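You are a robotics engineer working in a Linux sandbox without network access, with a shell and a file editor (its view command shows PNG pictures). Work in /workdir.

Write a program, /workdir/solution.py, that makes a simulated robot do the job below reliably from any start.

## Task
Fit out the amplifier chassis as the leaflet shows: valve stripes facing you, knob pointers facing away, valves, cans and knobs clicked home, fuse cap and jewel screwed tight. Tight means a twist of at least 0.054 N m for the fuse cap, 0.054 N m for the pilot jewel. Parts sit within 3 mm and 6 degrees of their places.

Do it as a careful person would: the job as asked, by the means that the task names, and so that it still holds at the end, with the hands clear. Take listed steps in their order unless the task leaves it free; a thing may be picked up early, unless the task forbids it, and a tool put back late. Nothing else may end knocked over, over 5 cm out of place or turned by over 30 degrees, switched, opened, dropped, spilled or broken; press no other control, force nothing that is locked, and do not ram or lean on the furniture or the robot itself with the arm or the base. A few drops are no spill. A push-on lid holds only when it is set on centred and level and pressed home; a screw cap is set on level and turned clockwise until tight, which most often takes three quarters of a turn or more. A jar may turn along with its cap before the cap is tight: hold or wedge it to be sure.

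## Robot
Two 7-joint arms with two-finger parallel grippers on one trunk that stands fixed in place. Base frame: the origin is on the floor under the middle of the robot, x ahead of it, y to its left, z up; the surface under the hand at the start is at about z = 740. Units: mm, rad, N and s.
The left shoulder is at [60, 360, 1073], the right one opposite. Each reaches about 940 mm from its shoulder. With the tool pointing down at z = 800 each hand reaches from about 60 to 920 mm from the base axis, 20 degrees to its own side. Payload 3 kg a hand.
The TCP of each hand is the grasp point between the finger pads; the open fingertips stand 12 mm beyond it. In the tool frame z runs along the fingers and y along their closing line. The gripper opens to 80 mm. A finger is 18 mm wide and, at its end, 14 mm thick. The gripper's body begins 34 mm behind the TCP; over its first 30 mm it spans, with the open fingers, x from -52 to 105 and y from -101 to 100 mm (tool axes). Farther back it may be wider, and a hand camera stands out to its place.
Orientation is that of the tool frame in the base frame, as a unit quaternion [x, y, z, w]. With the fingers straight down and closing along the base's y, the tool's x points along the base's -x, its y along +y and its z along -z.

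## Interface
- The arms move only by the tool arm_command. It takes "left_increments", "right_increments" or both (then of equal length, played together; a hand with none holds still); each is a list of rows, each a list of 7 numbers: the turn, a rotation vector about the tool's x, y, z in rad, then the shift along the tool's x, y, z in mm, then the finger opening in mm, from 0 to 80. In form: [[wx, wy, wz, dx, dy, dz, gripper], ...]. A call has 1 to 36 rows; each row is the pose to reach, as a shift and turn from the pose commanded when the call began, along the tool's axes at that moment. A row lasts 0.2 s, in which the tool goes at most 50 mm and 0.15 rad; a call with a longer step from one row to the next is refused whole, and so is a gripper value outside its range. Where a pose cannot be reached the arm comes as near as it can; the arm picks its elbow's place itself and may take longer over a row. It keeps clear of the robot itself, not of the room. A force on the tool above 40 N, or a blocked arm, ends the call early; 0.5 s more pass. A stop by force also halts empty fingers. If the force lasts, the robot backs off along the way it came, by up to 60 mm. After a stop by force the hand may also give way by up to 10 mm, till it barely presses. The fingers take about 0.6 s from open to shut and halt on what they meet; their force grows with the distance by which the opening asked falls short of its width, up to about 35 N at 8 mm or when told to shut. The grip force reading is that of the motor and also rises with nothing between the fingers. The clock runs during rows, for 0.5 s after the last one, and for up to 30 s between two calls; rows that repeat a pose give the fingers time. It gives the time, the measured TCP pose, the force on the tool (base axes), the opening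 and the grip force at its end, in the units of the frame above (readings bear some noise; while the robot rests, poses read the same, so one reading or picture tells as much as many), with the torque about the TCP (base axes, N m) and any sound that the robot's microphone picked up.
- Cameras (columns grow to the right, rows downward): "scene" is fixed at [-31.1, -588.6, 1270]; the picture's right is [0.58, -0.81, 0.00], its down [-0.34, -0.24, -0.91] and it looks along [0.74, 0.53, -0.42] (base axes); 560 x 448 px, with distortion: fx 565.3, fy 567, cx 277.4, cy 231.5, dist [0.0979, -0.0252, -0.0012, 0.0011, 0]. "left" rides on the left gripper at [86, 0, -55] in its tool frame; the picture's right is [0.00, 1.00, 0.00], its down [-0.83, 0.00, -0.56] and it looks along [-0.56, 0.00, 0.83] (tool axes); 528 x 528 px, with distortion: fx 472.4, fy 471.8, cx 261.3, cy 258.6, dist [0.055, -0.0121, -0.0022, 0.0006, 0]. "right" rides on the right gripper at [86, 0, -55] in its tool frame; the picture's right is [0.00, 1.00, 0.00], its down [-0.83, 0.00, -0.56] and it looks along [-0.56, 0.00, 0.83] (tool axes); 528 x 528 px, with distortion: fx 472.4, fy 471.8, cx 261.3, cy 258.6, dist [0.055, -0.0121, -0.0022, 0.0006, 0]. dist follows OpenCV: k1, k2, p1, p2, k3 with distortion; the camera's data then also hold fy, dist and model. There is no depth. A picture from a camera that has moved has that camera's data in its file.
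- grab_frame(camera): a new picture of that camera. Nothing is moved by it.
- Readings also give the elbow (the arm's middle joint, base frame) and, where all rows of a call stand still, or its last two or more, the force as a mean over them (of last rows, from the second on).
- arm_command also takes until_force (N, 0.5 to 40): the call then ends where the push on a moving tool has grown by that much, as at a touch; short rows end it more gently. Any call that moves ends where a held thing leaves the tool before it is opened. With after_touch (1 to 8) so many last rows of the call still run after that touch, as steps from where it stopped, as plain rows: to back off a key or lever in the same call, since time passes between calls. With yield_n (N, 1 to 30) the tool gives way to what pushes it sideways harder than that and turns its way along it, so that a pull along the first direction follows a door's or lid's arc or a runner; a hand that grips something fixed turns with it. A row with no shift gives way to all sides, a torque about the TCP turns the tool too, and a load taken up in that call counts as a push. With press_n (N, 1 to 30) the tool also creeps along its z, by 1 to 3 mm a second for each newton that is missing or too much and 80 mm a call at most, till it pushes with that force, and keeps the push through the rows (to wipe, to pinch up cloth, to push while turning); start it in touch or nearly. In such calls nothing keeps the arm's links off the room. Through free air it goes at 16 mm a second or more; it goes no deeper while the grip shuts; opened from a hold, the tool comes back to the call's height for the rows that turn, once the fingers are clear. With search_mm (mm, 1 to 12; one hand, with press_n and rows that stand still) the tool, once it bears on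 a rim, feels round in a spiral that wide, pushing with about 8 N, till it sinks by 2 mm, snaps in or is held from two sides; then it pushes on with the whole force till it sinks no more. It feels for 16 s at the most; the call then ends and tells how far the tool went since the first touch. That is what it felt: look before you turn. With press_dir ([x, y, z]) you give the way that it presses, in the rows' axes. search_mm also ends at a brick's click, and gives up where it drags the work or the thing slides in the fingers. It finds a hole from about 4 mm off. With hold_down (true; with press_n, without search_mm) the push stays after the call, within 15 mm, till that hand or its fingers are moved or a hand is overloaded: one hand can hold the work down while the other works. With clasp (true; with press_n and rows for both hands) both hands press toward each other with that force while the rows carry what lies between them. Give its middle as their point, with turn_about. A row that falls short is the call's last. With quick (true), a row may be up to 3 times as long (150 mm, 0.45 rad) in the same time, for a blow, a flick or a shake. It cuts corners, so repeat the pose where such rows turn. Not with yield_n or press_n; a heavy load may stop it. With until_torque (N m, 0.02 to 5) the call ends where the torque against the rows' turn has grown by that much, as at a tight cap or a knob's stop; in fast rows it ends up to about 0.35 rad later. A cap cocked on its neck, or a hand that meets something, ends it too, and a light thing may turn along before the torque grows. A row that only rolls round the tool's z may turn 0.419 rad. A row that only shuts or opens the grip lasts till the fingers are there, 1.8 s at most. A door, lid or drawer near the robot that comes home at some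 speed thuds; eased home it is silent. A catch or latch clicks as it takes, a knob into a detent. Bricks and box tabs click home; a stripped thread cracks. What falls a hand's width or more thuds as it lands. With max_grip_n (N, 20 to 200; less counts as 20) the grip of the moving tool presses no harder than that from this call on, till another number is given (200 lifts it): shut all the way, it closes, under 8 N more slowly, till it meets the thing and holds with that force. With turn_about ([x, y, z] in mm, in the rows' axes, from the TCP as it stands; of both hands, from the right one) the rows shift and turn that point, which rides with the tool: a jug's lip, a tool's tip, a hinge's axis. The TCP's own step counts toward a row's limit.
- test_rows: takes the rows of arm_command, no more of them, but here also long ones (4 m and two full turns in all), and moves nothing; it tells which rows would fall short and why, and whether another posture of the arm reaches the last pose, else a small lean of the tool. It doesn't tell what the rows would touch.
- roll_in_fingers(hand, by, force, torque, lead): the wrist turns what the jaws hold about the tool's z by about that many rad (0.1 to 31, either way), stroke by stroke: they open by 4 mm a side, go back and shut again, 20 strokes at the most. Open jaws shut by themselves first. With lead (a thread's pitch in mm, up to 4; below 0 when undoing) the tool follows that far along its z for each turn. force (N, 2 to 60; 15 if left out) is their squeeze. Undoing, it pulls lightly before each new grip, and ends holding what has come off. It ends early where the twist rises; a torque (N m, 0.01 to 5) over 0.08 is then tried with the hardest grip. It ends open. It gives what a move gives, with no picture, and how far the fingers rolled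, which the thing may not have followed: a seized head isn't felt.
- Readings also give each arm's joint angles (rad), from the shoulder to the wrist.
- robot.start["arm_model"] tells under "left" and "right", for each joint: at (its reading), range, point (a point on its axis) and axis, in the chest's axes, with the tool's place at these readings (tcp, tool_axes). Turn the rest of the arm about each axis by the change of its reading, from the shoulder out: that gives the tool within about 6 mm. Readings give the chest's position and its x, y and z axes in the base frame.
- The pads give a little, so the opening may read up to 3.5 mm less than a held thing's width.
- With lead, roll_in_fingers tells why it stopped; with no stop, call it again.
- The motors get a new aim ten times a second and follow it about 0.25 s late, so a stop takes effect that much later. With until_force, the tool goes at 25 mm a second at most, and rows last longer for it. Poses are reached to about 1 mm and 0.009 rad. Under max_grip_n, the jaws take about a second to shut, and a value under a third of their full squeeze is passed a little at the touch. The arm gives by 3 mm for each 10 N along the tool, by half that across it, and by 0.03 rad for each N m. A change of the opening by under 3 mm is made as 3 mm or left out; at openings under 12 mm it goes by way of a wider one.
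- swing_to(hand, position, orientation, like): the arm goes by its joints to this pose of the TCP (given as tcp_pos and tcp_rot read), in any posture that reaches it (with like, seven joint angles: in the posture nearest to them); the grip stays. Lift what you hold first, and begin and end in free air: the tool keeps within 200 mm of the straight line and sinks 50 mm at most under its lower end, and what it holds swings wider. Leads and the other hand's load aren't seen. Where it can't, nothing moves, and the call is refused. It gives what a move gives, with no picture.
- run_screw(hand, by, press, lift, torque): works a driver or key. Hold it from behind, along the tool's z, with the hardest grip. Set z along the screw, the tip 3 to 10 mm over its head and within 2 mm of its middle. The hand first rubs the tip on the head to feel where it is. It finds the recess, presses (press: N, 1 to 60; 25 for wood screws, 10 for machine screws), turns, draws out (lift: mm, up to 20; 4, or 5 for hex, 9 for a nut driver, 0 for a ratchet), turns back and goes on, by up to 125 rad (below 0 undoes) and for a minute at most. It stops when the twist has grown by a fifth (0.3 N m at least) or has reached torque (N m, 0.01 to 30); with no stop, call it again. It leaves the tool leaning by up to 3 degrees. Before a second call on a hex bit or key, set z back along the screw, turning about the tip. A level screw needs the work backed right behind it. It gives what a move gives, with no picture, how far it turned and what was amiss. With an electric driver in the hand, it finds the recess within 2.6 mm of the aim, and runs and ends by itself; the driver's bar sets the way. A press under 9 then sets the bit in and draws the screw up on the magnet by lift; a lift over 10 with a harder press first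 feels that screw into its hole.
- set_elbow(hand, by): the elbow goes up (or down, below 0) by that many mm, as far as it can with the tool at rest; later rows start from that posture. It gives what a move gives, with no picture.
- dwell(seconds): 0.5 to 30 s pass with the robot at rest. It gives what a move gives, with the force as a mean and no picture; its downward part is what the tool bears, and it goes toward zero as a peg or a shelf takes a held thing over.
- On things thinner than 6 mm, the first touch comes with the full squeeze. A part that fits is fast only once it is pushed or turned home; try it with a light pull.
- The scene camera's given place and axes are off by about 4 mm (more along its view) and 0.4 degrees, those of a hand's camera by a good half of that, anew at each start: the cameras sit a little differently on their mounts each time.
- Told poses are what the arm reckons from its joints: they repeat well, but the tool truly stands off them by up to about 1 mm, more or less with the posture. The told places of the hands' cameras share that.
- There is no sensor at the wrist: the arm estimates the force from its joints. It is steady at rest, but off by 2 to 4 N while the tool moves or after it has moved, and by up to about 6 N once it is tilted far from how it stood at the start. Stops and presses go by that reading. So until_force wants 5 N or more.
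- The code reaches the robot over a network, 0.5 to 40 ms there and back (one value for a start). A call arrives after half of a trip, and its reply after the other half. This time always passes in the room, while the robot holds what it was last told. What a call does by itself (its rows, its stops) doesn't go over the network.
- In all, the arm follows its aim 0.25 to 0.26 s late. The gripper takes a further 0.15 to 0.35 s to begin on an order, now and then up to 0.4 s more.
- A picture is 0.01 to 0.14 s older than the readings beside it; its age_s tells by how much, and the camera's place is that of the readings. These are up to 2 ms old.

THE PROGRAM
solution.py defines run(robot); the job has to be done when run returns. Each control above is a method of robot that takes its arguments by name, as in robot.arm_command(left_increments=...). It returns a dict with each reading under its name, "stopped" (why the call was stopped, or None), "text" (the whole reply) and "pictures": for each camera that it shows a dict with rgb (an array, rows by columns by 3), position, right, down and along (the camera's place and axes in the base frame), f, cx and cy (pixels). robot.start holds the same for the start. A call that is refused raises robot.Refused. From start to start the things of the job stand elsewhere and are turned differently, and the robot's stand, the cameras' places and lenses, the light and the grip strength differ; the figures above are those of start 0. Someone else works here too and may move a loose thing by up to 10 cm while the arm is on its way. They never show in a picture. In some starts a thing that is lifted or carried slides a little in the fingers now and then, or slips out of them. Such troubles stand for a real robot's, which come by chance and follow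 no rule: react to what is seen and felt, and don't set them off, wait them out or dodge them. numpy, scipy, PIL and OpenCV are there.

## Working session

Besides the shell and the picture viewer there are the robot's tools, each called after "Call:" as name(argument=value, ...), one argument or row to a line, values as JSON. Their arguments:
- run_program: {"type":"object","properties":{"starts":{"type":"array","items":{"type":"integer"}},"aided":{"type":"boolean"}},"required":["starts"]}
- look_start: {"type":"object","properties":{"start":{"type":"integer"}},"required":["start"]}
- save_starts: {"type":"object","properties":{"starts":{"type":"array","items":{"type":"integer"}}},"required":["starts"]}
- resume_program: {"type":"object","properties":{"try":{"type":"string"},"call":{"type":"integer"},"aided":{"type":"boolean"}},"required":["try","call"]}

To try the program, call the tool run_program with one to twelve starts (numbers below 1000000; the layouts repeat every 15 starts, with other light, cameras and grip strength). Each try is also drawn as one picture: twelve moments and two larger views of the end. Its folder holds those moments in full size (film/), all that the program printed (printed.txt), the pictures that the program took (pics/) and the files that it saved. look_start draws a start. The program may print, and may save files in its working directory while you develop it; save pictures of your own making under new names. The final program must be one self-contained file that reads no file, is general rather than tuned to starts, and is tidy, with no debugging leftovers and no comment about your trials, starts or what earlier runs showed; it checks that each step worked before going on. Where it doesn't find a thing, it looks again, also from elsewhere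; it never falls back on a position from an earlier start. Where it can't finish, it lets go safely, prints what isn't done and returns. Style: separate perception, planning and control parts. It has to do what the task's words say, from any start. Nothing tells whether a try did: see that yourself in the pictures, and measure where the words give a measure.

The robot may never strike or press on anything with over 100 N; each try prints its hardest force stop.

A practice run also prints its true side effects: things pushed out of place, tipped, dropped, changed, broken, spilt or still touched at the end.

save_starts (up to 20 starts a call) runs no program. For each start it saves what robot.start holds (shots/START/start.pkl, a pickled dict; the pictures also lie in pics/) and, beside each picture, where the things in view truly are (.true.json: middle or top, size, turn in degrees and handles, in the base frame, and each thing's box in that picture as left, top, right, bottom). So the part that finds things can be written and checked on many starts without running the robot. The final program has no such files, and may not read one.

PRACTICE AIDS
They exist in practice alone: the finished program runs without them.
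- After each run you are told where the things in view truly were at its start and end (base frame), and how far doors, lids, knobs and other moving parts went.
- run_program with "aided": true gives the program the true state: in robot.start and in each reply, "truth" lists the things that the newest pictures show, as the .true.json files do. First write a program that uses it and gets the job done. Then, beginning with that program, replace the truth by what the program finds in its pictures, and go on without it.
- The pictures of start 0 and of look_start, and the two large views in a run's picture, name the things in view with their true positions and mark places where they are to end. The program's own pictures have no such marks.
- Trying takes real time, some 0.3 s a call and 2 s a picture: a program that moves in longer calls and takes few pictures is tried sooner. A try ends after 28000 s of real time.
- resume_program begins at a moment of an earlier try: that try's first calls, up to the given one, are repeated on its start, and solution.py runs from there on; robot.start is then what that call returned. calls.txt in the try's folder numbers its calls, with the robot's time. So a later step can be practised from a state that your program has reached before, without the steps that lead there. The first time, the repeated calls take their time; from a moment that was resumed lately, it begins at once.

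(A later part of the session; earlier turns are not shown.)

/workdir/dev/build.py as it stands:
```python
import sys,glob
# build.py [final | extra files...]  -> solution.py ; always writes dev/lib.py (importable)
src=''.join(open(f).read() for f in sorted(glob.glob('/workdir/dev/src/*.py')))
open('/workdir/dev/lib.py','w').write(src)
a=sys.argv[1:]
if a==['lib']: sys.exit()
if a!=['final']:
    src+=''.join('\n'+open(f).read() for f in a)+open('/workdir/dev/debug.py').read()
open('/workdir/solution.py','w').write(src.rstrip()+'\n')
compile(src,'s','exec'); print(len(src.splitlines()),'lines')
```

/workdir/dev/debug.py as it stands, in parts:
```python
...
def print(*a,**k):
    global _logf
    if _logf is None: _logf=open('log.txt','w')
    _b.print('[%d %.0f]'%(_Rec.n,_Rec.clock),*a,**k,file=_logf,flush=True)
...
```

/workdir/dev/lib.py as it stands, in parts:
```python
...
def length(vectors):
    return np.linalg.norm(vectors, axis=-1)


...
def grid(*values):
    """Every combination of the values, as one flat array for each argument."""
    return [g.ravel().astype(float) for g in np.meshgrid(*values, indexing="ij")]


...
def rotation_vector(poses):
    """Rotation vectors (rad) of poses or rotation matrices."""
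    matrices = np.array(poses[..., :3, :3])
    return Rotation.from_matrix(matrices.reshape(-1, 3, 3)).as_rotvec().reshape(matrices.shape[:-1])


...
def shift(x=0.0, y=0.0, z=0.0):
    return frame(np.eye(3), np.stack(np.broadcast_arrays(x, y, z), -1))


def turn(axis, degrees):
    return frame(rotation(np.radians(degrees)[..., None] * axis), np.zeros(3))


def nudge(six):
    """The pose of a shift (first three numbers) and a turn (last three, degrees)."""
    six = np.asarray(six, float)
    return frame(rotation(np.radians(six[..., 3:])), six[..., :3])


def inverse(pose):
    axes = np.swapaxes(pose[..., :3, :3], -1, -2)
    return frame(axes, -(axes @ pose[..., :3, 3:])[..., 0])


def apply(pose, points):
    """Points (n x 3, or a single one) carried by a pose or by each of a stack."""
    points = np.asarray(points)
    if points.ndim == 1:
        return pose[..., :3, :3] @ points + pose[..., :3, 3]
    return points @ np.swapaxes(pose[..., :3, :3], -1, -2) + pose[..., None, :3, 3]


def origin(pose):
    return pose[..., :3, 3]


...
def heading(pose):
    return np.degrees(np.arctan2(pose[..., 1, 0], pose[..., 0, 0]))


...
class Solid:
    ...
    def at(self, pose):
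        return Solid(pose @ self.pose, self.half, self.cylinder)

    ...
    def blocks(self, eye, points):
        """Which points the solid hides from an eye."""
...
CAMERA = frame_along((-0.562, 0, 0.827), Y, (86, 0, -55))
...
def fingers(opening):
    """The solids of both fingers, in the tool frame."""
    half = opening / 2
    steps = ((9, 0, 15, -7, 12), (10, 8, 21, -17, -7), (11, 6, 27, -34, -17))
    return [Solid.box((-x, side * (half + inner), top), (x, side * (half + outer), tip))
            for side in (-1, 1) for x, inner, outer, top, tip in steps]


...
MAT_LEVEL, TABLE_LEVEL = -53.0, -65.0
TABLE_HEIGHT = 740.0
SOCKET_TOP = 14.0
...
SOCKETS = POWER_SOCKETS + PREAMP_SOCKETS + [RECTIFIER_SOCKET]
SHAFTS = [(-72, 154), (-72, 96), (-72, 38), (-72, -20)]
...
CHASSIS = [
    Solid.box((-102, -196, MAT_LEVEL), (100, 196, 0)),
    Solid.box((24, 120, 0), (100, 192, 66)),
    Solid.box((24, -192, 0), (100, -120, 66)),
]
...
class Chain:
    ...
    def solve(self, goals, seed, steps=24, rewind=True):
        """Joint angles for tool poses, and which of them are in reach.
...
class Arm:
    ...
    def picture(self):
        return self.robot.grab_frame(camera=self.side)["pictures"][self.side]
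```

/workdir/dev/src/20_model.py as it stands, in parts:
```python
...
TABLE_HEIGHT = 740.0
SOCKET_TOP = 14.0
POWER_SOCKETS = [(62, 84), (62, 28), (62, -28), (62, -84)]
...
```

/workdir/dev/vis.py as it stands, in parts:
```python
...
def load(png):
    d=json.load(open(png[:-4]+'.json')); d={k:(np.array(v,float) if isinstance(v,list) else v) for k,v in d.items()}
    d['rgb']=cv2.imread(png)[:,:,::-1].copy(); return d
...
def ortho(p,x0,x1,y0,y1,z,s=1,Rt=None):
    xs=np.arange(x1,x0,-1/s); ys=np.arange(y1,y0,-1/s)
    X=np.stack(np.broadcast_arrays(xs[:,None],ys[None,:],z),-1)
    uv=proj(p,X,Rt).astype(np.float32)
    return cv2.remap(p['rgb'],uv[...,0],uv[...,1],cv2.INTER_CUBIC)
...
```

View /workdir/tmp/m.png

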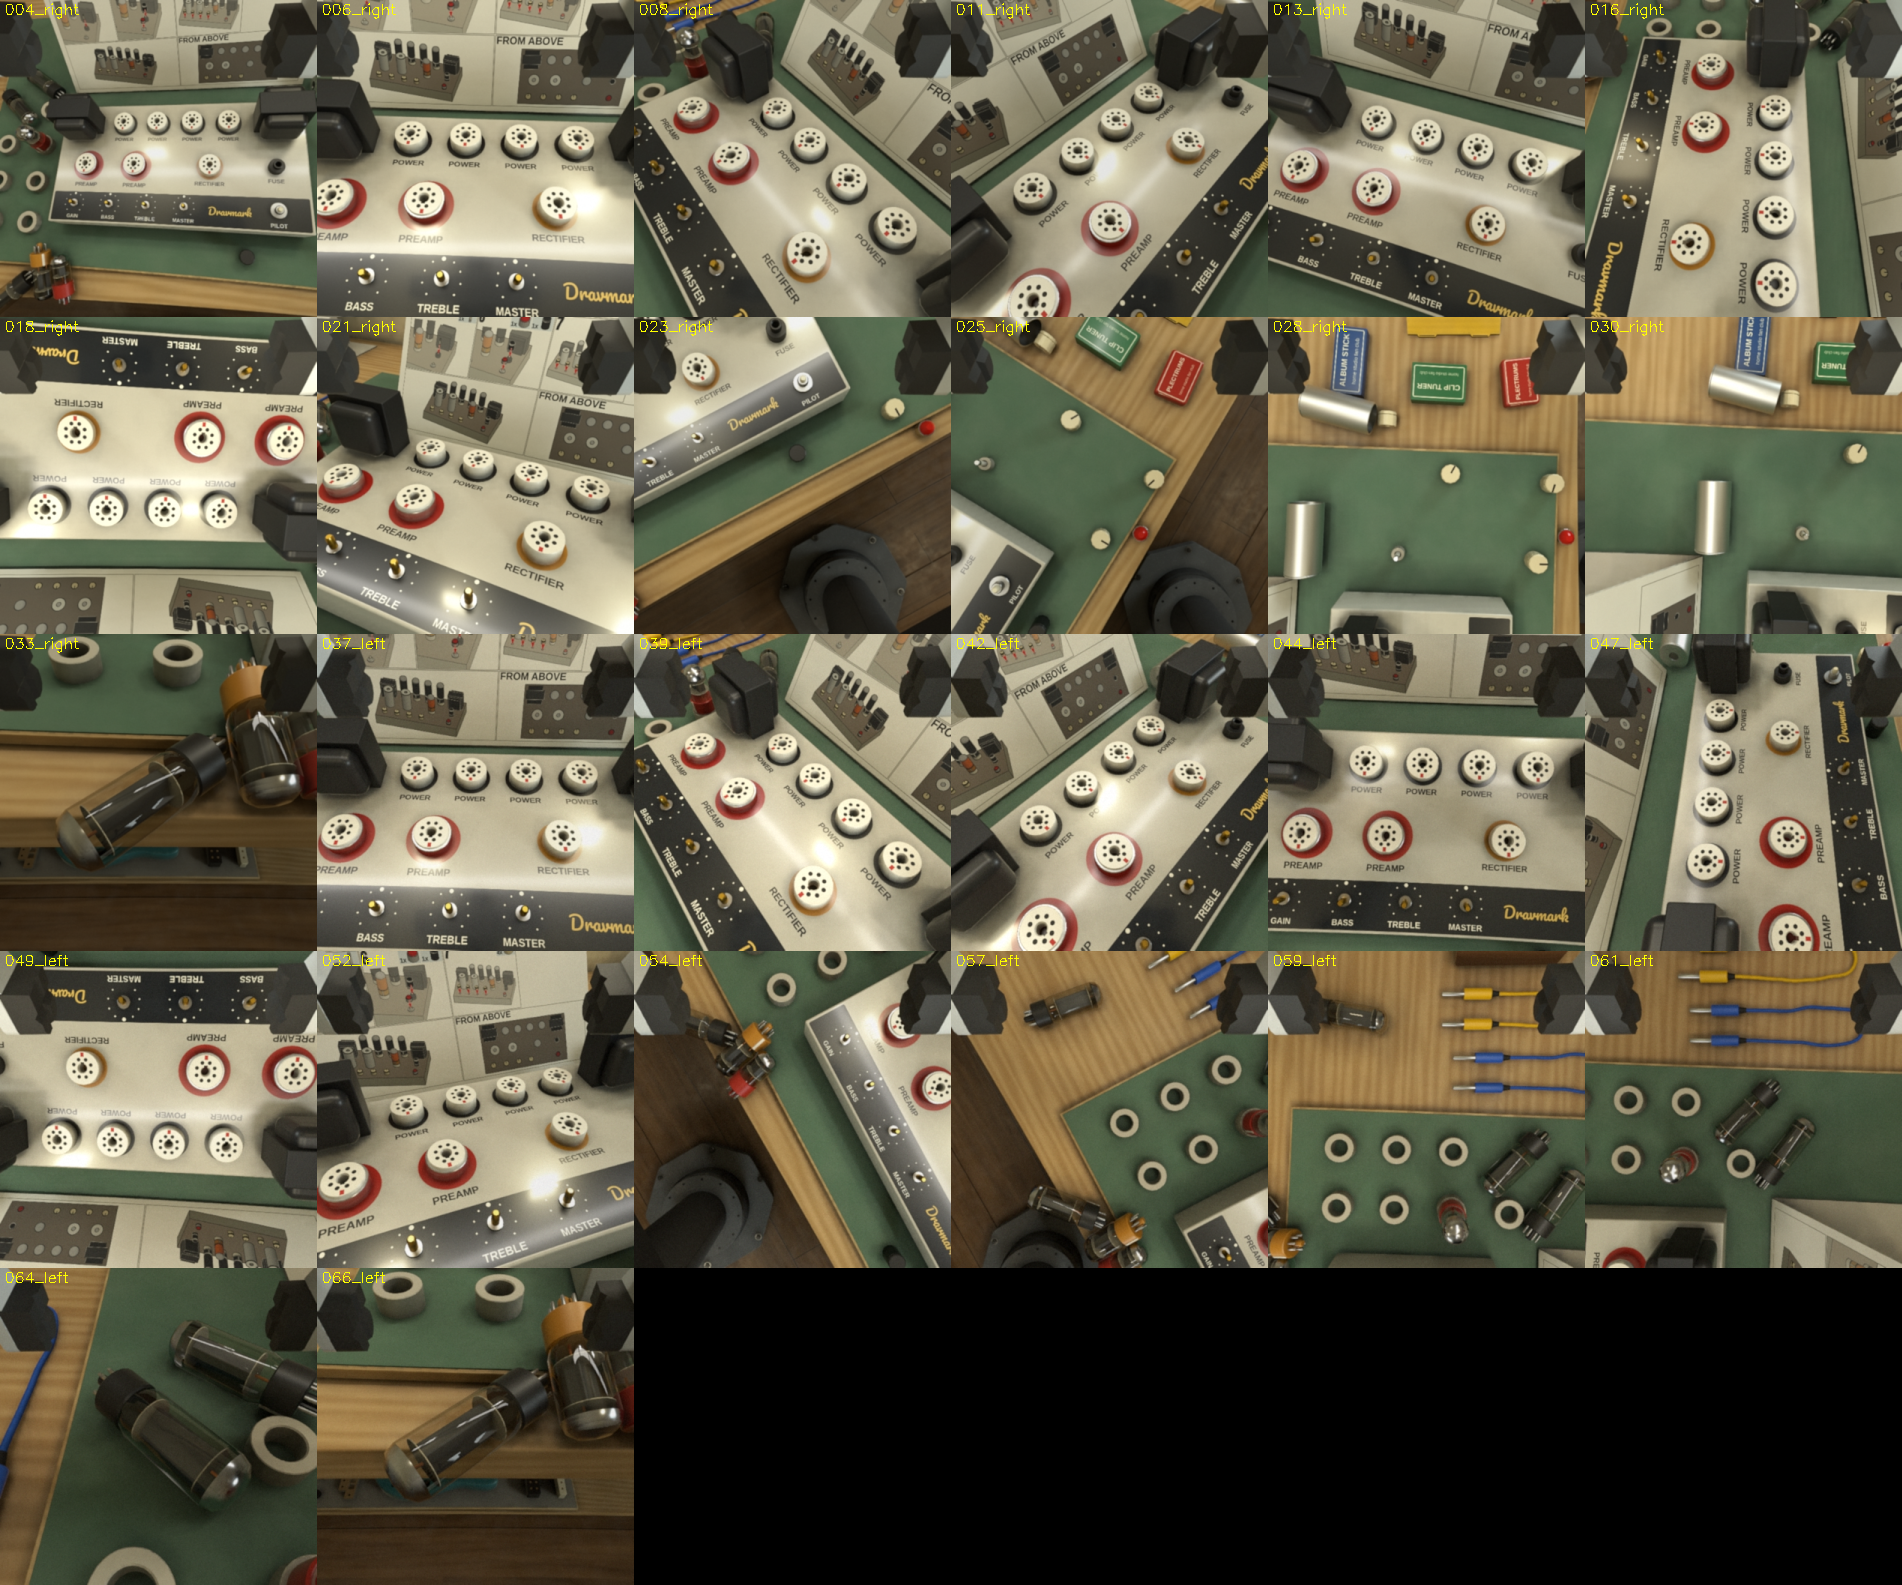

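```bash
cd /workdir; cat > dev/rec.py <<'E'
import pickle,glob,cv2,numpy as np,os,re
np.set_printoptions(precision=2,suppress=True,linewidth=200)
def records(d):
    out=[];f=open(d+'/rec.pkl','rb')
    while True:
        try: out.append(pickle.load(f))
        except Exception: return out
def shots(d,load=True):
    """every grabbed picture: dict(pic, cam, reading, truth, file)"""
    files=[f for f in sorted(glob.glob(d+'/pics/*.png'),key=lambda f:int(os.path.basename(f).split('_')[0])) if not os.path.basename(f).startswith('000_')]
    out=[];last=None;n=0
    for name,kw,r in records(d):
        if 'refused' in r: continue
        if name!='start': n+=1
        if name=='grab_frame':
            c=kw['camera']; f=files[len(out)]; assert c in f,(f,c)
            p=dict(r['pictures'][c])
            if load: p['rgb']=cv2.imread(f)[:,:,::-1].copy()
            out.append(dict(pic=p,cam=c,reading=last,truth=r.get('truth'),file=f,n=n))
        elif 'clock' in r: last=r
    return out
def tcp(r,side):
    from scipy.spatial.transform import Rotation
    T=np.eye(4);T[:3,:3]=Rotation.from_quat(r[side+'_tcp_rot']).as_matrix();T[:3,3]=r[side+'_tcp_pos'];return T
def told(p):
    R=np.c_[p['right'],p['down'],p['along']];u,_,v=np.linalg.svd(R);T=np.eye(4);T[:3,:3]=u@v;T[:3,3]=p['position'];return T
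def save(f,rgb): cv2.imwrite(f,np.ascontiguousarray(np.clip(rgb,0,255).astype(np.uint8)[:,:,::-1]))
def tile(ims,cols):
    H=max(i.shape[0] for i in ims);W=max(i.shape[1] for i in ims)
    ims=[cv2.copyMakeBorder(np.clip(i,0,255).astype(np.uint8),0,H-i.shape[0],0,W-i.shape[1],0) for i in ims]
    while len(ims)%cols: ims.append(np.zeros_like(ims[0]))
    return np.vstack([np.hstack(ims[i:i+cols]) for i in range(0,len(ims),cols)])
E
cd dev; python3 - <<'E'
from lib import *; from rec import *
S=shots('../runs/008_start0')
print(S[0]['pic'].keys(), S[0]['pic']['position'],S[0]['pic']['right'],S[0]['reading']['right_tcp_rot'])
for s in S[:12]:
    d=inverse(CAMERA)@inverse(tcp(s['reading'],s['cam']))@told(s['pic'])
    print(s['cam'],origin(d),np.degrees(rotation_vector(d)))
import vis
ims=[]
for s in (S[1],S[4],S[15]):
    for x,y in ((62,28),(-10,60),(-10,-56),(-72,38),(-10,-150),(-72,-150)):
        ims.append(vis.ortho(s['pic'],650+x-24,650+x+24,25+y-24,25+y+24,819,5))
save('../tmp/m.png',tile(ims,6))
E
```

```text
dict_keys(['position', 'right', 'down', 'along', 'f', 'cx', 'cy', 'fy', 'dist', 'model', 'age_s', 'rgb']) [ 475.7  -18.1 1228.3] [-0.02  0.98  0.17] [-0.024, 0.986, 0.085, -0.144]
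right [-0.56  0.15 -0.82] [ 0.12 -0.09 -0.  ]
right [-0.44  0.11 -0.06] [ 0.03 -0.01  0.08]
right [-0.05 -0.21 -0.45] [-0.02 -0.07  0.03]
right [-0.58  0.65  0.11] [ 0.   -0.12  0.05]
right [-0.52 -0.38 -0.34] [0.04 0.01 0.04]
right [ 0.27 -0.07 -0.68] [-0.02  0.06  0.17]
right [ 0.7   0.43 -0.24] [-0.11  0.02  0.02]
right [-0.59  0.35 -0.45] [ 0.09 -0.01  0.08]
right [-0.6   0.2  -0.21] [ 0.08 -0.03  0.14]
right [-0.79  0.4  -0.44] [-0.   -0.12  0.07]
right [-0.71  0.47 -0.55] [-0.08 -0.1   0.  ]
right [-0.45  0.4  -0.27] [-0.08 -0.06  0.15]
```

View /workdir/tmp/m.png

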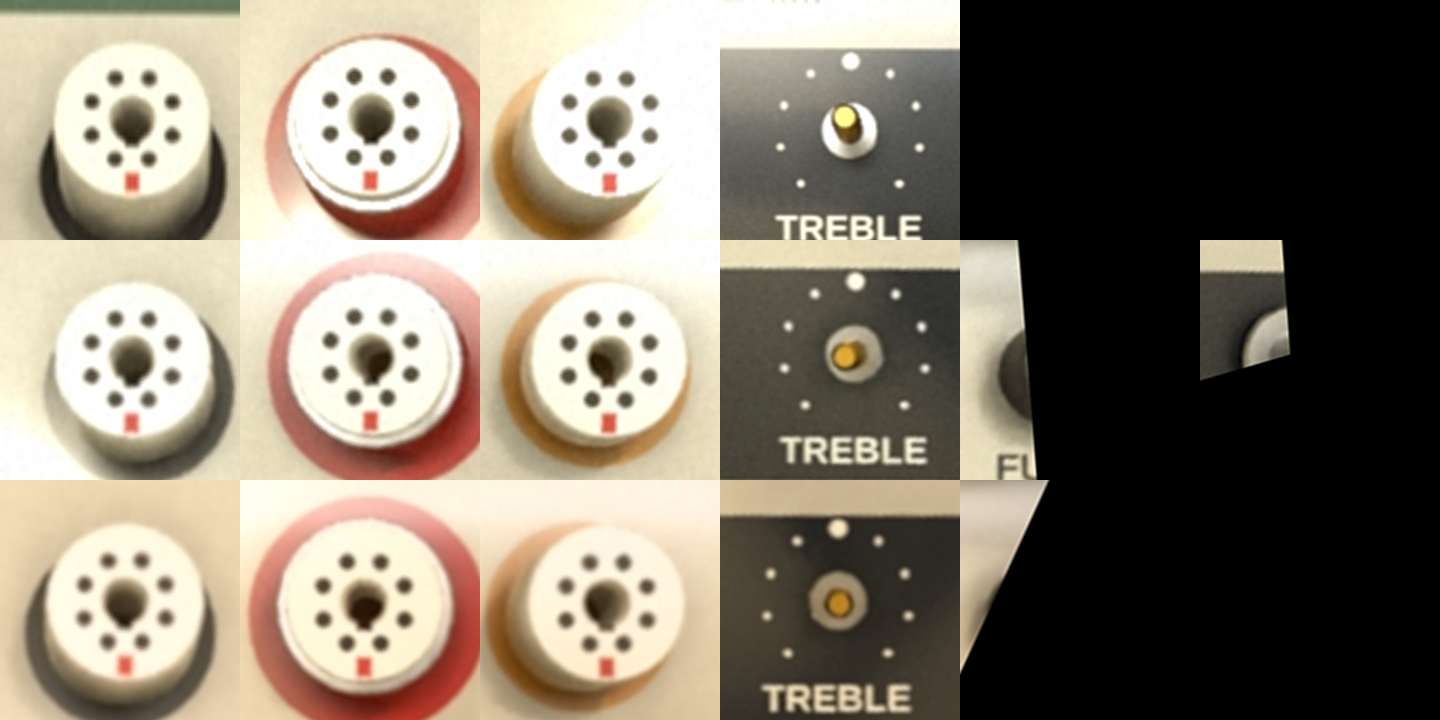

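```bash
cd /workdir; cat > dev/src/30_view.py <<'E'

# =============================================================================
# Perception: pictures and the chassis
# =============================================================================

def lookup(image, pixels):
    """Bilinear samples of an image at pixels (any shape by 2)."""
    flat = np.nan_to_num(pixels.reshape(-1, 2)).astype(np.float32)
    padded = np.pad(flat, ((0, -len(flat) % 512 + 512), (0, 0))).reshape(-1, 512, 2)
    values = cv2.remap(image, padded, None, cv2.INTER_LINEAR, borderMode=cv2.BORDER_REPLICATE)
    return values.reshape((-1,) + image.shape[2:])[:len(flat)].reshape(pixels.shape[:-1] + image.shape[2:])


def blur(image, sigma):
    return cv2.GaussianBlur(image, (0, 0), sigma)


class View:
    """A picture, the pose of the hand that took it, and the solids that may hide things in it."""

    def __init__(self, picture, tool, mount, screens=()):
        self.rgb = picture["rgb"].astype(np.float32)
        self.grey = np.log(self.rgb.mean(2) + 8)
        self.focal = np.array([picture["f"], picture["fy"]], float)
        self.centre = np.array([picture["cx"], picture["cy"]], float)
        self.lens = np.array(picture["dist"], float)
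        self.tool, self.mount, self.screens = tool, mount, list(screens)

    @property
    def pose(self):
        return self.tool @ self.mount

    @property
    def eye(self):
        return origin(self.pose)

    def project(self, points, pose=None):
        pose = self.pose if pose is None else pose
        local = (points - origin(pose)) @ pose[:3, :3]
        x, y = np.clip(np.moveaxis(local[..., :2] / np.maximum(local[..., 2:], 1e-3), -1, 0), -1, 1)
        k1, k2, p1, p2, k3 = self.lens
        r2 = x * x + y * y
        radial = 1 + r2 * (k1 + r2 * (k2 + r2 * k3))
        bent = [x * radial + 2 * p1 * x * y + p2 * (r2 + 2 * x * x), y * radial + p1 * (r2 + 2 * y * y) + 2 * p2 * x * y]
        return np.stack(bent, -1) * self.focal + self.centre

    def shows(self, points, others=()):
        """Which points lie inside the picture and behind none of the solids."""
        pixels = self.project(points)
        shown = np.all((pixels > 3) & (pixels < np.array(self.grey.shape[::-1]) - 4), -1)
        for solid in [*self.screens, *others]:
            shown &= ~solid.blocks(self.eye, points)
        return shown

    def plan_view(self, image, pose, half, step):
        """The image as it lies on a square of a pose's xy plane: rows along x, columns along y."""
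        ticks = np.arange(-half, half + step / 2, step)
        points = apply(pose, np.stack(grid(ticks, ticks, [0]), -1)).reshape(len(ticks), len(ticks), 3)
        return lookup(image, self.project(points)), ticks, points


def circle(radius, degrees):
    angles = np.radians(degrees)
    return radius * np.stack([np.cos(angles), np.sin(angles), 0 * angles], -1)


@dataclass
class Landmark:
    """A ring of dots on the chassis: the pin holes of a socket or the dial round a shaft."""
    centre: np.ndarray
    dots: np.ndarray
    dot_radius: float
    sign: int

    def response(self, patch, step):
        """How well the ring fits round each pixel of a plan view of the grey image."""
        size = self.dot_radius / step
        spots = self.sign * (blur(patch, 0.6 * size) - blur(patch, 1.4 * size))
        each = np.sort([ndimage.shift(spots, -dot[:2] / step, order=1) for dot in self.dots], 0)
        return each.mean(0), each[1]


PIN_HOLES = circle(8.75, np.arange(22.5, 360, 45))
DIAL_DOTS = circle(14.0, np.arange(-135, 136, 33.75))
LANDMARKS = ([Landmark(np.array([x, y, SOCKET_TOP]), PIN_HOLES, 1.6, -1) for x, y in SOCKETS]
             + [Landmark(np.array([x, y, 0.0]), DIAL_DOTS, 1.0, 1) for x, y in SHAFTS])


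def find_chassis(view, around):
    """The rough pose of the chassis from the pattern of its sockets, or None."""
    step, socket = 1.0, LANDMARKS[0]
    plane = shift(around[0], around[1], TABLE_HEIGHT - TABLE_LEVEL + SOCKET_TOP)
    patch, ticks, points = view.plan_view(view.grey, plane, 300, step)
    holes = blur(patch, 7 / step) - blur(patch, 2.5 / step)
    pins = blur(patch, 1.4 * socket.dot_radius / step) - blur(patch, 0.6 * socket.dot_radius / step)
    ring = np.mean([ndimage.shift(pins, dot[:2] / step, order=1) for dot in circle(8.75, np.arange(0, 360, 15))], 0)
    likely = np.clip(np.minimum(holes / 0.25, ring / 0.025), 0, 1) * view.shows(points)
    likely = blur(cv2.dilate(likely.astype(np.float32), np.ones((5, 5))), 1.0)
    best_score, best = 0, None
    for yaw in np.arange(-24, 24.1, 1.0):
        spots = apply(turn(Z, yaw), np.c_[SOCKETS, np.zeros(len(SOCKETS))])
        score = sum(np.roll(likely, -np.round(spot[:2] / step).astype(int), (0, 1)) for spot in spots)
        if score.max() > best_score:
            row, column = np.unravel_index(score.argmax(), score.shape)
            best_score, best = score.max(), plane @ shift(ticks[row], ticks[column], -SOCKET_TOP) @ turn(Z, yaw)
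    return best if best_score > 4.2 else None


def sight_landmarks(view, chassis, search, others=()):
    """Landmarks seen within some mm of where they are expected: chassis points and their pixels."""
    step, found = 0.33, []
    for mark in LANDMARKS:
        place = chassis @ shift(*mark.centre)
        if view.shows(apply(place, mark.dots * 1.15), others).sum() < len(mark.dots):
            continue
        patch, ticks, _ = view.plan_view(view.grey, place, length(mark.dots[0]) + search + 4, step)
        mean, weakest = mark.response(patch, step)
        inside = np.maximum.outer(abs(ticks), abs(ticks)) <= search
        peak = np.array(np.unravel_index(np.argmax((mean + weakest) * inside), mean.shape))
        peak += np.array(np.unravel_index(mean[peak[0] - 1:peak[0] + 2, peak[1] - 1:peak[1] + 2].argmax(), (3, 3))) - 1
        if weakest[tuple(peak)] < max(0.02, 0.35 * mean[tuple(peak)]):
            continue
        lines = (mean[peak[0] - 1:peak[0] + 2, peak[1]], mean[peak[0], peak[1] - 1:peak[1] + 2])
        fine = [np.clip((a - c) / (2 * min(a - 2 * b + c, -1e-9)), -1, 1) for a, b, c in lines]
        found.append(np.r_[mark.centre, view.project(apply(place, np.r_[ticks[peak] + np.array(fine) * step, 0]))])
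    found = np.reshape(found, (-1, 5))
    return found[:, :3], found[:, 3:]

E
python3 dev/build.py lib; cd dev; cat > t_cal.py <<'E'
from lib import *; from rec import *
import sys,time
D={}
for st in range(12):
    S=shots(f'../runs/008_start{st}')
    v=View(S[0]['pic'],tcp(S[0]['reading'],'right'),CAMERA)
    t=time.time();C=find_chassis(v,(610,60))
    tr=[t for t in S[0]['truth'] if 'chassis' in t['name']][0]
    print(st,origin(C)-tr['centre'],heading(C),tr['yaw']+90,round(time.time()-t,1),end=' ')
    for side in ('right','left'):
        obs=[]
        for s in [s for s in S if s['cam']==side][:8]:
            T=tcp(s['reading'],side)
            v=View(s['pic'],T,CAMERA,[f.at(T) for f in fingers(80)]+[c.at(C) for c in CHASSIS[1:]])
            P,uv=sight_landmarks(v,C,7); print(len(P),end=',')
            v.rgb=v.grey=None
            if len(P)>=5: obs.append((v,told(s['pic']),P,uv,s['reading'][side+'_joint angles']))
        D[st,side]=(C,tr,obs,records(f'../runs/008_start{st}')[0][2])
    print()
pickle.dump(D,open('../tmp/cal.pkl','wb'))
E
python3 t_cal.py
```

```text
0 [ 2. -1. -6.] 0.0 0.0 0.4 11,7,8,9,9,8,10,7,7,7,7,7,8,8,7,0,
1 [-1. -2. -6.] -1.0 -1.0 0.3 11,9,10,8,10,9,10,8,7,7,7,8,7,7,7,1,
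2 [ 2. -2. -6.] 0.0 0.0 0.4 10,7,7,7,7,7,7,7,7,9,8,8,9,7,7,0,
3 [ 0. -3. -6.] 0.0 0.0 0.4 11,7,10,9,10,9,10,7,7,7,7,7,6,7,7,0,
4 [ 2.  2. -6.] -2.0 -2.0 0.4 11,7,8,8,9,10,10,7,9,10,8,10,9,9,7,3,
5 [ 4.  1. -6.] 0.0 0.0 0.4 11,7,8,7,9,8,10,7,7,7,6,7,6,7,7,0,
6 [-2.  2. -6.] 0.0 0.0 0.4 11,8,10,8,10,10,8,8,10,10,8,10,9,10,7,5,
7 [-3.  2. -6.] 0.0 0.0 0.3 11,10,10,8,10,8,6,8,7,7,6,7,6,7,7,1,
8 [ 1. -1. -6.] 0.0 0.0 0.3 11,7,9,8,7,7,7,0,7,8,7,9,7,7,7,0,
9 [ 3.  3. -6.] 0.0 0.0 0.3 7,7,7,6,7,6,7,1,7,7,6,7,6,8,7,2,
10 [ 2.  0. -6.] -1.0 -1.0 0.4 11,8,9,9,9,9,10,7,7,10,9,10,9,8,7,4,
11 [ 0.  1. -6.] 0.0 0.0 0.3 11,7,8,7,9,7,7,0,7,7,6,7,6,7,7,1,
```

```bash
cd /workdir/dev; cat > t_cal2.py <<'E'
from lib import *; from rec import *
D=pickle.load(open('../tmp/cal.pkl','rb'))
allr={}
for (st,side),(C,tr,obs,start) in D.items():
    # per-picture PnP
    pn=[]
    for v,T,P,uv,q in obs:
        f=lambda x:(v.project(apply(C,P),T@nudge(x))-uv).ravel()
        r=least_squares(f,np.zeros(6)); pn.append(np.sqrt(np.mean(r.fun**2)))
        for p,e in zip(P,r.fun.reshape(-1,2)):
            J=np.stack([v.project(apply(C,p+d))-v.project(apply(C,p)) for d in (X,Y)],1)
            allr.setdefault(tuple(p),[]).append(-np.linalg.solve(J,e))
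    out=f'{st:2d} {side[0]} pnp {np.mean(pn):.2f}'
    for mode in ('tcp','told'):
        def f(x):
            Cx=C@nudge([*x[6:9],0,0,x[9]])
            return np.concatenate([(v.project(apply(Cx,P),(v.pose if mode=='tcp' else T)@nudge(x[:6]))-uv).ravel() for v,T,P,uv,q in obs])
        r=least_squares(f,np.zeros(10)); x=r.x; Cx=C@nudge([*x[6:9],0,0,x[9]])
        out+=f' | {mode} {np.sqrt(np.mean(r.fun**2)):.2f} m {np.round(x[:6],1)} C {np.round(origin(Cx)-tr["centre"]-[2,0,-6],1)} {heading(Cx):.2f}'
    print(out)
for k,v in allr.items(): print(np.array(k),np.mean(v,0),np.std(v,0))
E
python3 t_cal2.py
```

```text
 0 r pnp 0.19 | tcp 0.42 m [ 2.5  0.1 -1.2  0.  -0.1 -0.1] C [0.  0.3 0.2] -0.23 | told 0.43 m [ 2.1 -1.1 -1.4 -0.1 -0.  -0.2] C [-0.6 -0.5  0.5] -0.08
 0 l pnp 0.16 | tcp 0.60 m [ 1.1 -2.2  3.2 -0.1 -0.2 -0.1] C [ 0.2  0.4 -0.1] 0.02 | told 0.53 m [ 1.7 -2.5  2.9 -0.1 -0.3  0.1] C [-1.4  0.  -2. ] -0.23
 1 r pnp 0.34 | tcp 1.09 m [-2.9  3.2 -0.2  0.   0.6 -0.1] C [ 0.1 -0.5  1. ] -0.61 | told 1.02 m [-2.7  2.6 -0.4 -0.1  0.6 -0.3] C [ 0.1 -0.7  1.4] -0.48
 1 l pnp 0.11 | tcp 0.57 m [-1.9  2.6 -0.1  0.3 -0.  -0.2] C [0.  0.1 0.4] -0.86 | told 0.53 m [-2.6  2.3 -0.6  0.3  0.2 -0.6] C [-0.8  0.4 -1. ] -0.44
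 2 r pnp 0.03 | tcp 0.26 m [ 1.   0.9  1.6  0.   0.1 -0. ] C [0.1 0.2 0.1] 0.01 | told 0.22 m [ 0.8  0.3  0.9 -0.   0.1  0.1] C [0.5 0.3 1. ] -0.05
 2 l pnp 0.22 | tcp 0.51 m [-0.8  1.2 -0.5 -0.  -0.3 -0. ] C [0.  0.8 0.2] -0.06 | told 0.48 m [-0.5  1.2 -0.7 -0.  -0.3  0.3] C [ 1.6  0.8 -1.6] -0.39
 3 r pnp 0.22 | tcp 0.51 m [1.4 1.6 1.3 0.1 0.1 0.5] C [0.1 0.1 0.5] -0.34 | told 0.46 m [1.7 1.5 1.3 0.1 0.  0.3] C [ 0.8 -0.6  0.9] -0.25
 3 l pnp 0.02 | tcp 0.29 m [-2.2  1.   4.8  0.  -0.  -0.2] C [-0.9 -0.7 -0.2] -0.08 | told 0.36 m [-3.1  1.1  4.   0.1  0.1 -0.7] C [-1.3 -2.1 -1.9] 0.34
 4 r pnp 0.25 | tcp 0.50 m [-3.  -0.4  1.9 -0.2  0.1 -0.1] C [ 0.   0.5 -0.2] -2.28 | told 0.55 m [-3.4 -1.9  2.  -0.4  0.1 -0.1] C [ 0.6  0.2 -0. ] -2.35
 4 l pnp 0.36 | tcp 0.63 m [-0.2  0.7 -2.8  0.1  0.3 -0. ] C [ 0.5  0.3 -0.1] -2.18 | told 0.64 m [-0.2  0.9 -3.7  0.1  0.3  0.1] C [ 0.8 -0.7 -1.3] -2.41
 5 r pnp 0.18 | tcp 0.52 m [ 0.7 -2.7 -1.4 -0.1 -0.1  0.1] C [-0.5  1.   0.4] -0.15 | told 0.51 m [ 0.4 -2.5 -1.8  0.  -0.1  0.1] C [0.1 0.1 1.1] -0.01
 5 l pnp 0.02 | tcp 0.48 m [-1.2  0.7  3.3  0.2  0.3 -0.6] C [-0.4 -0.8 -0.2] 0.72 | told 0.51 m [-0.8  0.7  3.1  0.2  0.2 -0.3] C [-0.7 -1.8 -1.7] 0.47
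 6 r pnp 0.28 | tcp 0.58 m [-1.   0.6 -1.7 -0.4 -0.1  0.3] C [0.1 0.7 0.2] -0.37 | told 0.57 m [-1.4  0.8 -2.  -0.3  0.   0.4] C [1.1 1.2 1.1] -0.45
 6 l pnp 0.35 | tcp 0.59 m [ 2.2  0.9 -1.6 -0.1 -0.1  0.3] C [-0.2  0.6 -0.6] -0.17 | told 0.64 m [ 2.1  1.5 -2.3  0.1 -0.1  0.3] C [ 1.9  0.6 -1.8] -0.19
 7 r pnp 0.31 | tcp 0.68 m [-2.5  1.3 -2.  -0.4  0.   0.2] C [ 0.1  0.2 -1.2] -0.27 | told 0.54 m [-2.   1.4 -3.2 -0.3 -0.1  0.4] C [-0.8  0.3 -0.1] -0.48
 7 l pnp 0.08 | tcp 0.40 m [-1.5 -1.6  1.7 -0.  -0.2  0.2] C [ 0.2  0.8 -0.6] -0.17 | told 0.51 m [-0.7 -1.5  1.1  0.  -0.3  0.5] C [-0.6  1.8 -1.9] -0.56
 8 r pnp 0.11 | tcp 0.46 m [0.3 1.6 0.4 0.  0.1 0.4] C [0.2 0.1 0.9] -0.35 | told 0.54 m [ 0.1  1.8 -0.2  0.   0.2  0.3] C [-0.2  0.4  1.8] -0.29
 8 l pnp 0.23 | tcp 0.54 m [ 1.5  2.3  1.5  0.1 -0.3  0.2] C [-0.6  0.1  0.6] -0.23 | told 0.57 m [ 2.   2.2  1.2  0.1 -0.4  0.5] C [-1.   1.3 -1.1] -0.68
 9 r pnp 0.05 | tcp 0.35 m [-4.9 -0.5  0.9  0.   0.2  0. ] C [ 0.6 -0.9  0.4] 0.05 | told 0.40 m [-4.4 -0.9  0.7  0.   0.1  0.1] C [ 0.3 -0.2  0.9] -0.08
 9 l pnp 0.04 | tcp 0.29 m [-1.3 -0.1  2.7  0.2  0.1  0.3] C [-0.3 -0.2 -0.4] -0.33 | told 0.26 m [-1.3  0.3  1.8  0.3  0.1  0.2] C [ 0.1  1.2 -1.5] -0.20
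10 r pnp 0.29 | tcp 0.56 m [ 2.3  1.5 -0.7  0.  -0.1 -0.3] C [0.3 1.3 0.7] -0.68 | told 0.61 m [ 2.2  0.4 -0.4 -0.1 -0.  -0.1] C [-0.5  2.1  0.7] -0.87
10 l pnp 0.27 | tcp 0.59 m [-1.2  1.7 -0.2  0.2 -0.  -0.1] C [ 0.5 -0.4 -1.1] -0.84 | told 0.56 m [-0.9  1.4 -0.8  0.2 -0.1  0.2] C [ 0.2  1.  -2.6] -1.09
11 r pnp 0.14 | tcp 0.36 m [-0.2  0.9  4.6 -0.1 -0.1 -0. ] C [-0.2 -0.1 -1.6] -0.15 | told 0.34 m [-0.6  1.   3.7 -0.1 -0.   0. ] C [-1.2  0.1 -0.3] -0.13
11 l pnp 0.02 | tcp 0.24 m [-0.7  2.9  0.1 -0.1 -0.2 -0. ] C [-0.3  0.1  0.8] -0.04 | told 0.21 m [-0.7  3.   0.2 -0.1 -0.2  0.1] C [-0.6  1.5 -1.6] -0.19
[62. 84. 14.] [-0.02 -0.02] [0.1  0.08]
[62. 28. 14.] [-0.   -0.03] [0.05 0.07]
[ 62. -28.  14.] [ 0.02 -0.  ] [0.03 0.08]
[ 62. -84.  14.] [0.04 0.04] [0.08 0.1 ]
[-10. 140.  14.] [-0.07 -0.03] [0.12 0.09]
[-10.  60.  14.] [-0.01 -0.15] [0.09 0.18]
[-10. -56.  14.] [ 0.08 -0.17] [0.14 0.26]
[-72. 154.   0.] [-0.07 -0.08] [0.15 0.12]
[-72.  96.   0.] [-0.03  0.14] [0.15 0.2 ]
[-72.  38.   0.] [-0.05  0.29] [0.12 0.21]
[-72. -20.   0.] [0.05 0.43] [0.12 0.21]
```

```bash
cd /workdir/dev; cat > t_cal3.py <<'E'
from lib import *; from rec import *
D=pickle.load(open('../tmp/cal.pkl','rb'))
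rays={}
for (st,side),(C,tr,obs,start) in D.items():
    for v,T,P,uv,q in obs:
        m=P[:,2]>5
        if m.sum()<6: continue
        r=least_squares(lambda x:(v.project(apply(C,P[m]),T@nudge(x))-uv[m]).ravel(),np.zeros(6))
        for p,u in zip(P[~m],uv[~m]): rays.setdefault(tuple(p),[]).append((v,inverse(C)@T@nudge(r.x),u,st))
for k,l in rays.items():
    r=least_squares(lambda x:np.concatenate([v.project(x,T)-u for v,T,u,st in l]),np.array(k))
    e=r.fun.reshape(-1,2)
    print(k,len(l),r.x-k,np.sqrt(np.mean(r.fun**2)),np.percentile(abs(r.fun),[50,90,100]))
E
python3 t_cal3.py
```

```text
(np.float64(-72.0), np.float64(154.0), np.float64(0.0)) 18 [-0.1   1.17 -1.6 ] 0.13803526739083224 [0.11 0.22 0.27]
(np.float64(-72.0), np.float64(96.0), np.float64(0.0)) 57 [-0.01  1.14 -1.43] 0.19056725035701993 [0.11 0.31 0.67]
(np.float64(-72.0), np.float64(38.0), np.float64(0.0)) 69 [-0.04  0.95 -1.13] 0.25314673254215425 [0.12 0.38 1.14]
(np.float64(-72.0), np.float64(-20.0), np.float64(0.0)) 66 [-0.06  0.96 -1.37] 0.2664239584112401 [0.14 0.35 0.99]
```

```bash
cd /workdir/dev; cat > t_cal4.py <<'E'
from lib import *; from rec import *
D=pickle.load(open('../tmp/cal.pkl','rb'))
V=[]
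for st in range(0,12):
    S=shots(f'../runs/008_start{st}'); C=D[st,'right'][0]
    for side in ('right','left'):
        for s in [s for s in S if s['cam']==side][:8]:
            T=tcp(s['reading'],side)
            v=View(s['pic'],T,CAMERA,[f.at(T) for f in fingers(80)]+[c.at(C) for c in CHASSIS[1:]])
            o=[o for o in D[st,side][2] if np.allclose(o[0].tool,T)]
            if not o: continue
            _,_,P,uv,_=o[0]; m=P[:,2]>5
            if m.sum()<6: continue
            r=least_squares(lambda x:(v.project(apply(C,P[m]),v.pose@nudge(x))-uv[m]).ravel(),np.zeros(6))
            v.tool=inverse(C)@v.pose@nudge(r.x)@inverse(CAMERA); v.screens=[f.at(v.tool) for f in fingers(80)]+CHASSIS[1:]
            v.rgb=v.rgb.astype(np.uint8); v.grey=v.grey.astype(np.float16); V.append(v)
pickle.dump(V,open('../tmp/pnpviews.pkl','wb'))
E
python3 t_cal4.py; cat > t_cal5.py <<'E'
from lib import *; from rec import *
V=pickle.load(open('../tmp/pnpviews.pkl','rb'))
def avg(x,y,z,half=18,step=0.15):
    acc=0;n=0
    for v in V:
        if not v.shows(np.array([[x,y,z]],float)+circle(12,np.arange(0,360,90))).all(): continue
        acc=acc+v.plan_view(v.rgb,shift(x,y,z),half,step)[0].astype(float);n+=1
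    im=np.ascontiguousarray((acc/n)[::-1,::-1]); c=im.shape[0]//2
    for k in range(-15,16,5):
        cv2.line(im,(c+int(k/step),0),(c+int(k/step),8),(0,255,0));cv2.line(im,(0,c+int(k/step)),(8,c+int(k/step)),(0,255,0))
    im[c,::3]=(255,0,0);im[::3,c]=(255,0,0)
    cv2.putText(im,f'{x},{y},{z} n{n}',(10,230),0,0.5,(0,255,255)); return im
ims=[avg(-72,38,z) for z in (-1.4,0,3,12,14,16)]+[avg(-10,-150,z) for z in (0,6,12,14,16,18)]+[avg(-72,-150,z) for z in (0,3,6,9,12,15)]+[avg(-10,60,z,24,0.2) for z in (-1.4,0,6,9,12,14)]
save('../tmp/m.png',tile(ims,6))
E
python3 t_cal5.py
```

```text
(no output)
```

View /workdir/tmp/m.png

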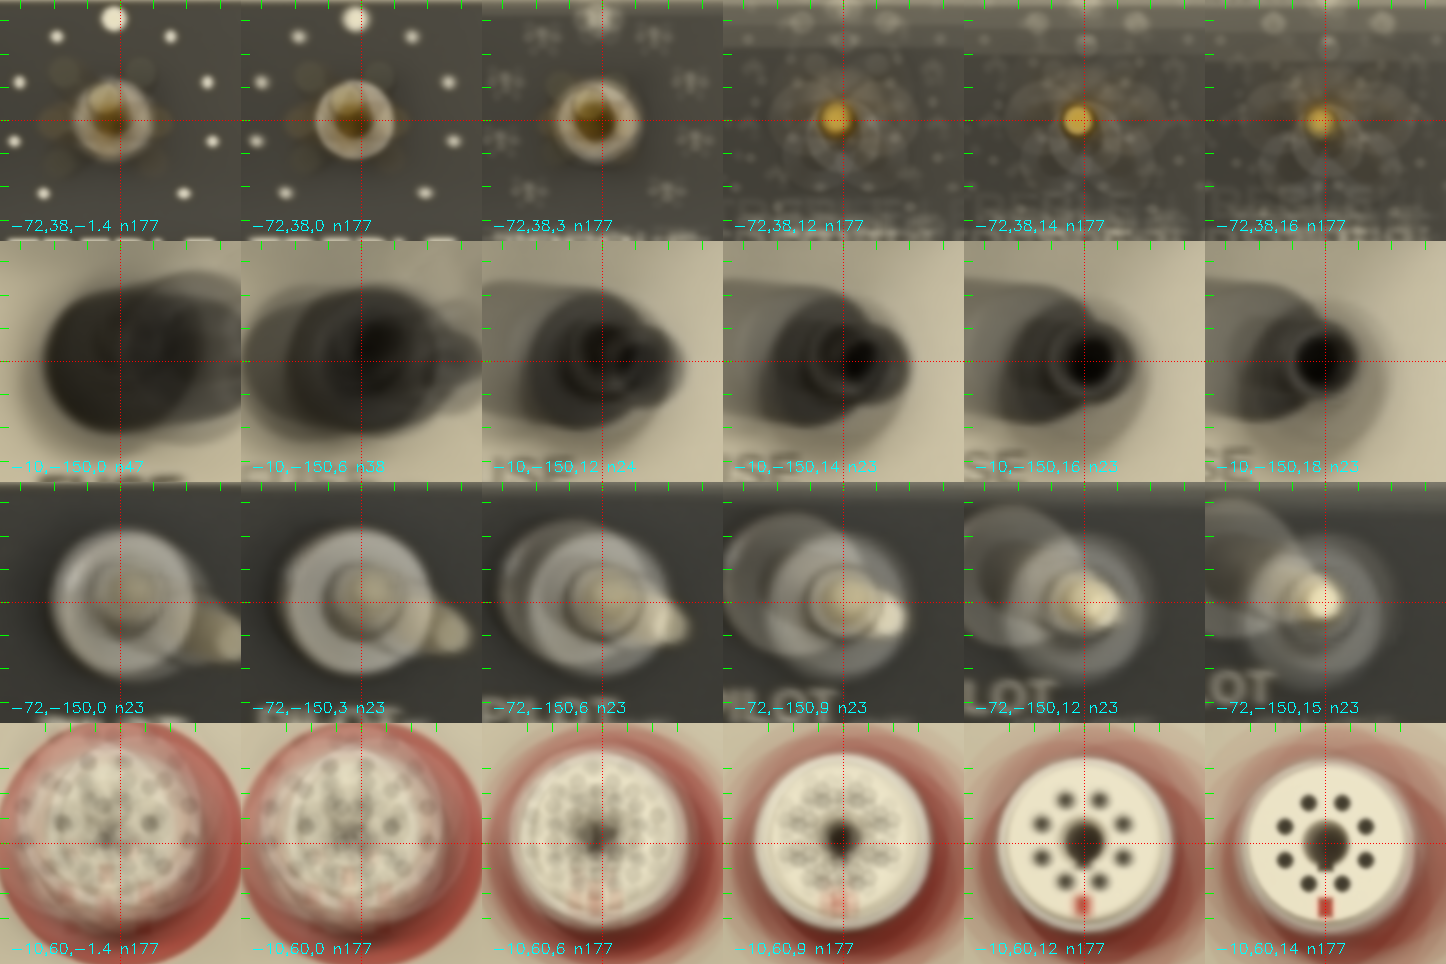

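```bash
cd /workdir; sed -i 's/SHAFTS = .*/SHAFTS = [(-72, 155), (-72, 97), (-72, 39), (-72, -19)]/; s/^SOCKET_TOP = 14.0/SOCKET_TOP, DECK_PRINT = 14.0, -1.2/' dev/src/20_model.py; sed -i 's/DIAL_DOTS = circle(14.0/DIAL_DOTS = circle(15.0/; s/np.array(\[x, y, 0.0\]), DIAL_DOTS/np.array([x, y, DECK_PRINT]), DIAL_DOTS/' dev/src/30_view.py
cat >> dev/src/30_view.py <<'E'

def calibrate(views, chassis):
    """The camera's true place on the hand, and the chassis as this arm reckons it."""
    sightings = [(view, *sight_landmarks(view, chassis, 7)) for view in views]
    sightings = [s for s in sightings if len(s[1]) >= 4]
    if len(sightings) < 3:
        return None

    def unpack(x):
        return CAMERA @ nudge(x[:6]), chassis @ nudge([*x[6:9], 0, 0, x[9]])

    def misfit(x):
        mount, placed = unpack(x)
        errors = [view.project(apply(placed, points), view.tool @ mount) - pixels for view, points, pixels in sightings]
        return np.r_[np.concatenate(errors).ravel(), x[:3] / 2.5, x[3:6] / 0.25]

    fit = least_squares(misfit, np.zeros(10), loss="soft_l1")
    return unpack(fit.x) if np.median(abs(fit.fun)) < 1.0 else None

E
python3 dev/build.py lib; cd dev; python3 t_cal.py >/dev/null; python3 t_cal3.py; cat > mkset.py <<'E'
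from lib import *; from rec import *
import sys
for d in sys.argv[1:]:
    st=int(d.split('start')[-1]); S=shots(d)
    v=View(S[0]['pic'],tcp(S[0]['reading'],'right'),CAMERA); C=find_chassis(v,(610,60))
    truth={}
    for s in S[:20]:
        for t in s['truth'] or []: 
            if not any(k[0]==t['name'] and length(np.array(k[1])-t['centre'])<8 for k in truth): truth[t['name'],tuple(t['centre'])]=t
    out={'truth':list(truth.values())}
    for side in ('right','left'):
        L=[s for s in S if s['cam']==side]; k=8 if side=='right' else 7
        mk=lambda s,m:(lambda T:View(s['pic'],T,m,[f.at(T) for f in fingers(80)]+[c.at(C) for c in CHASSIS[1:]]))(tcp(s['reading'],side))
        m,Cs=calibrate([mk(s,CAMERA) for s in L[:k]],C)
        tr=[t for t in S[0]['truth'] if 'chassis' in t['name']][0]
        print(st,side,origin(Cs)-tr['centre']-[2,0,-6],round(heading(Cs),2),end=' | ')
        out[side]=dict(mount=m,C=Cs,shots=[dict(pic=s['pic'],tool=tcp(s['reading'],side),file=s['file']) for s in L[k:]],cal=[dict(pic=s['pic'],tool=tcp(s['reading'],side),file=s['file']) for s in L[:k]])
    print()
    pickle.dump(out,open(f'../tmp/set{st}.pkl','wb'))
E
python3 mkset.py ../runs/008_start*; python3 -c "
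import pickle
for t in pickle.load(open('../tmp/set4.pkl','rb'))['truth']:
    if not any(k in t['name'] for k in ('valve','knob','can','fuse')): print(t['name'],t['centre'],t['size'],t['yaw'],t['foot_top_z'])" | grep -v mailer
```

```text
(np.float64(-72.0), np.float64(155.0), np.float64(-1.2)) 21 [-0.16  0.   -0.04] 0.042854822976696114 [0.03 0.06 0.11]
(np.float64(-72.0), np.float64(97.0), np.float64(-1.2)) 129 [-0.15  0.01  0.01] 0.08224557238256408 [0.03 0.08 0.81]
(np.float64(-72.0), np.float64(39.0), np.float64(-1.2)) 176 [-0.13  0.01  0.03] 0.07952419120223356 [0.04 0.1  0.82]
(np.float64(-72.0), np.float64(-19.0), np.float64(-1.2)) 161 [-0.13 -0.02  0.  ] 0.06752254804732614 [0.04 0.09 0.48]
0 right [-0.04  0.15  0.35] -0.15 | 0 left [0.14 0.19 0.22] 0.13 | 
1 right [ 0.01 -0.69  1.15] -0.66 | 1 left [-0.1   0.13  0.53] -0.95 | 
10 right [0.22 1.09 0.85] -0.57 | 10 left [ 0.42 -0.53 -0.96] -0.76 | 
11 right [-0.35 -0.22 -1.33] -0.06 | 11 left [-0.34  0.12  0.81] 0.01 | 
2 right [0.02 0.16 0.13] 0.05 | 2 left [-0.05  0.6   0.32] 0.07 | 
3 right [ 0.09 -0.25  0.81] 0.04 | 3 left [-1.   -0.59 -0.1 ] -0.23 | 
4 right [-0.1   0.28  0.13] -2.15 | 4 left [0.44 0.05 0.12] -2.03 | 
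5 right [-0.51  0.73  0.45] 0.07 | 5 left [-0.69 -0.57 -0.04] 0.26 | 
6 right [0.06 0.37 0.51] -0.03 | 6 left [-0.15  0.16 -0.45] 0.2 | 
7 right [ 0.07 -0.22 -0.62] 0.1 | 7 left [ 0.22  0.69 -0.66] 0.06 | 
8 right [ 0.18 -0.12  1.12] -0.07 | 8 left [-0.56 -0.11  0.73] 0.06 | 
9 right [ 0.56 -0.99  0.47] 0.08 | 9 left [-0.25 -0.35 -0.41] -0.11 | 
amplifier chassis [610.0, 36.0, 811.0] [390.0, 200.0, 118.0] -92.0 [752.0, 870.0]
```

```bash
cd /workdir/dev; cat > ds.py <<'E'
from lib import *; from rec import *
def dataset(st):
    d=pickle.load(open(f'/workdir/tmp/set{st}.pkl','rb')); C=d['left']['C']; V=[]
    for side in ('right','left'):
        fix=C@inverse(d[side]['C'])
        for s in d[side]['shots']:
            T=fix@s['tool']
            v=View(s['pic'],T,d[side]['mount'],[f.at(T) for f in fingers(80)]+[c.at(C) for c in CHASSIS]); v.side=side; v.close=origin(T)[2]<950; v.file=s['file']
            V.append(v)
    return C,V,d['truth']
def ortho(v,C,x0,x1,y0,y1,z,step=1,img=None):
    xs=np.arange(x1,x0,-step);ys=np.arange(y1,y0,-step)
    P=apply(C,np.stack(grid(xs,ys,[z]),-1)).reshape(len(xs),len(ys),3)
    return lookup(v.rgb if img is None else img,v.project(P)),v.shows(P),P
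def mosaic(V,C,z=-37,step=1,box=(-260,260,-480,560)):
    best=None
    for v in V:
        im,ok,P=ortho(v,C,*box,z,step); d=np.where(ok,length(P[...,:2]-v.eye[:2]),1e4)
        if best is None: best=np.full(d.shape,1e3); out=np.zeros_like(im)
        m=d<best; out[m]=im[m]; best[m]=d[m]
    return out
E
python3 - <<'E'
from ds import *
ims=[]
for st in (0,1,2,3,5,6,7,9):
    C,V,T=dataset(st); im=mosaic([v for v in V if not v.close],C,step=1.1); cv2.putText(im,str(st),(5,25),0,1,(255,255,0),2); ims.append(im)
save('../tmp/m.png',tile(ims,2))
E
```

```text
(no output)
```

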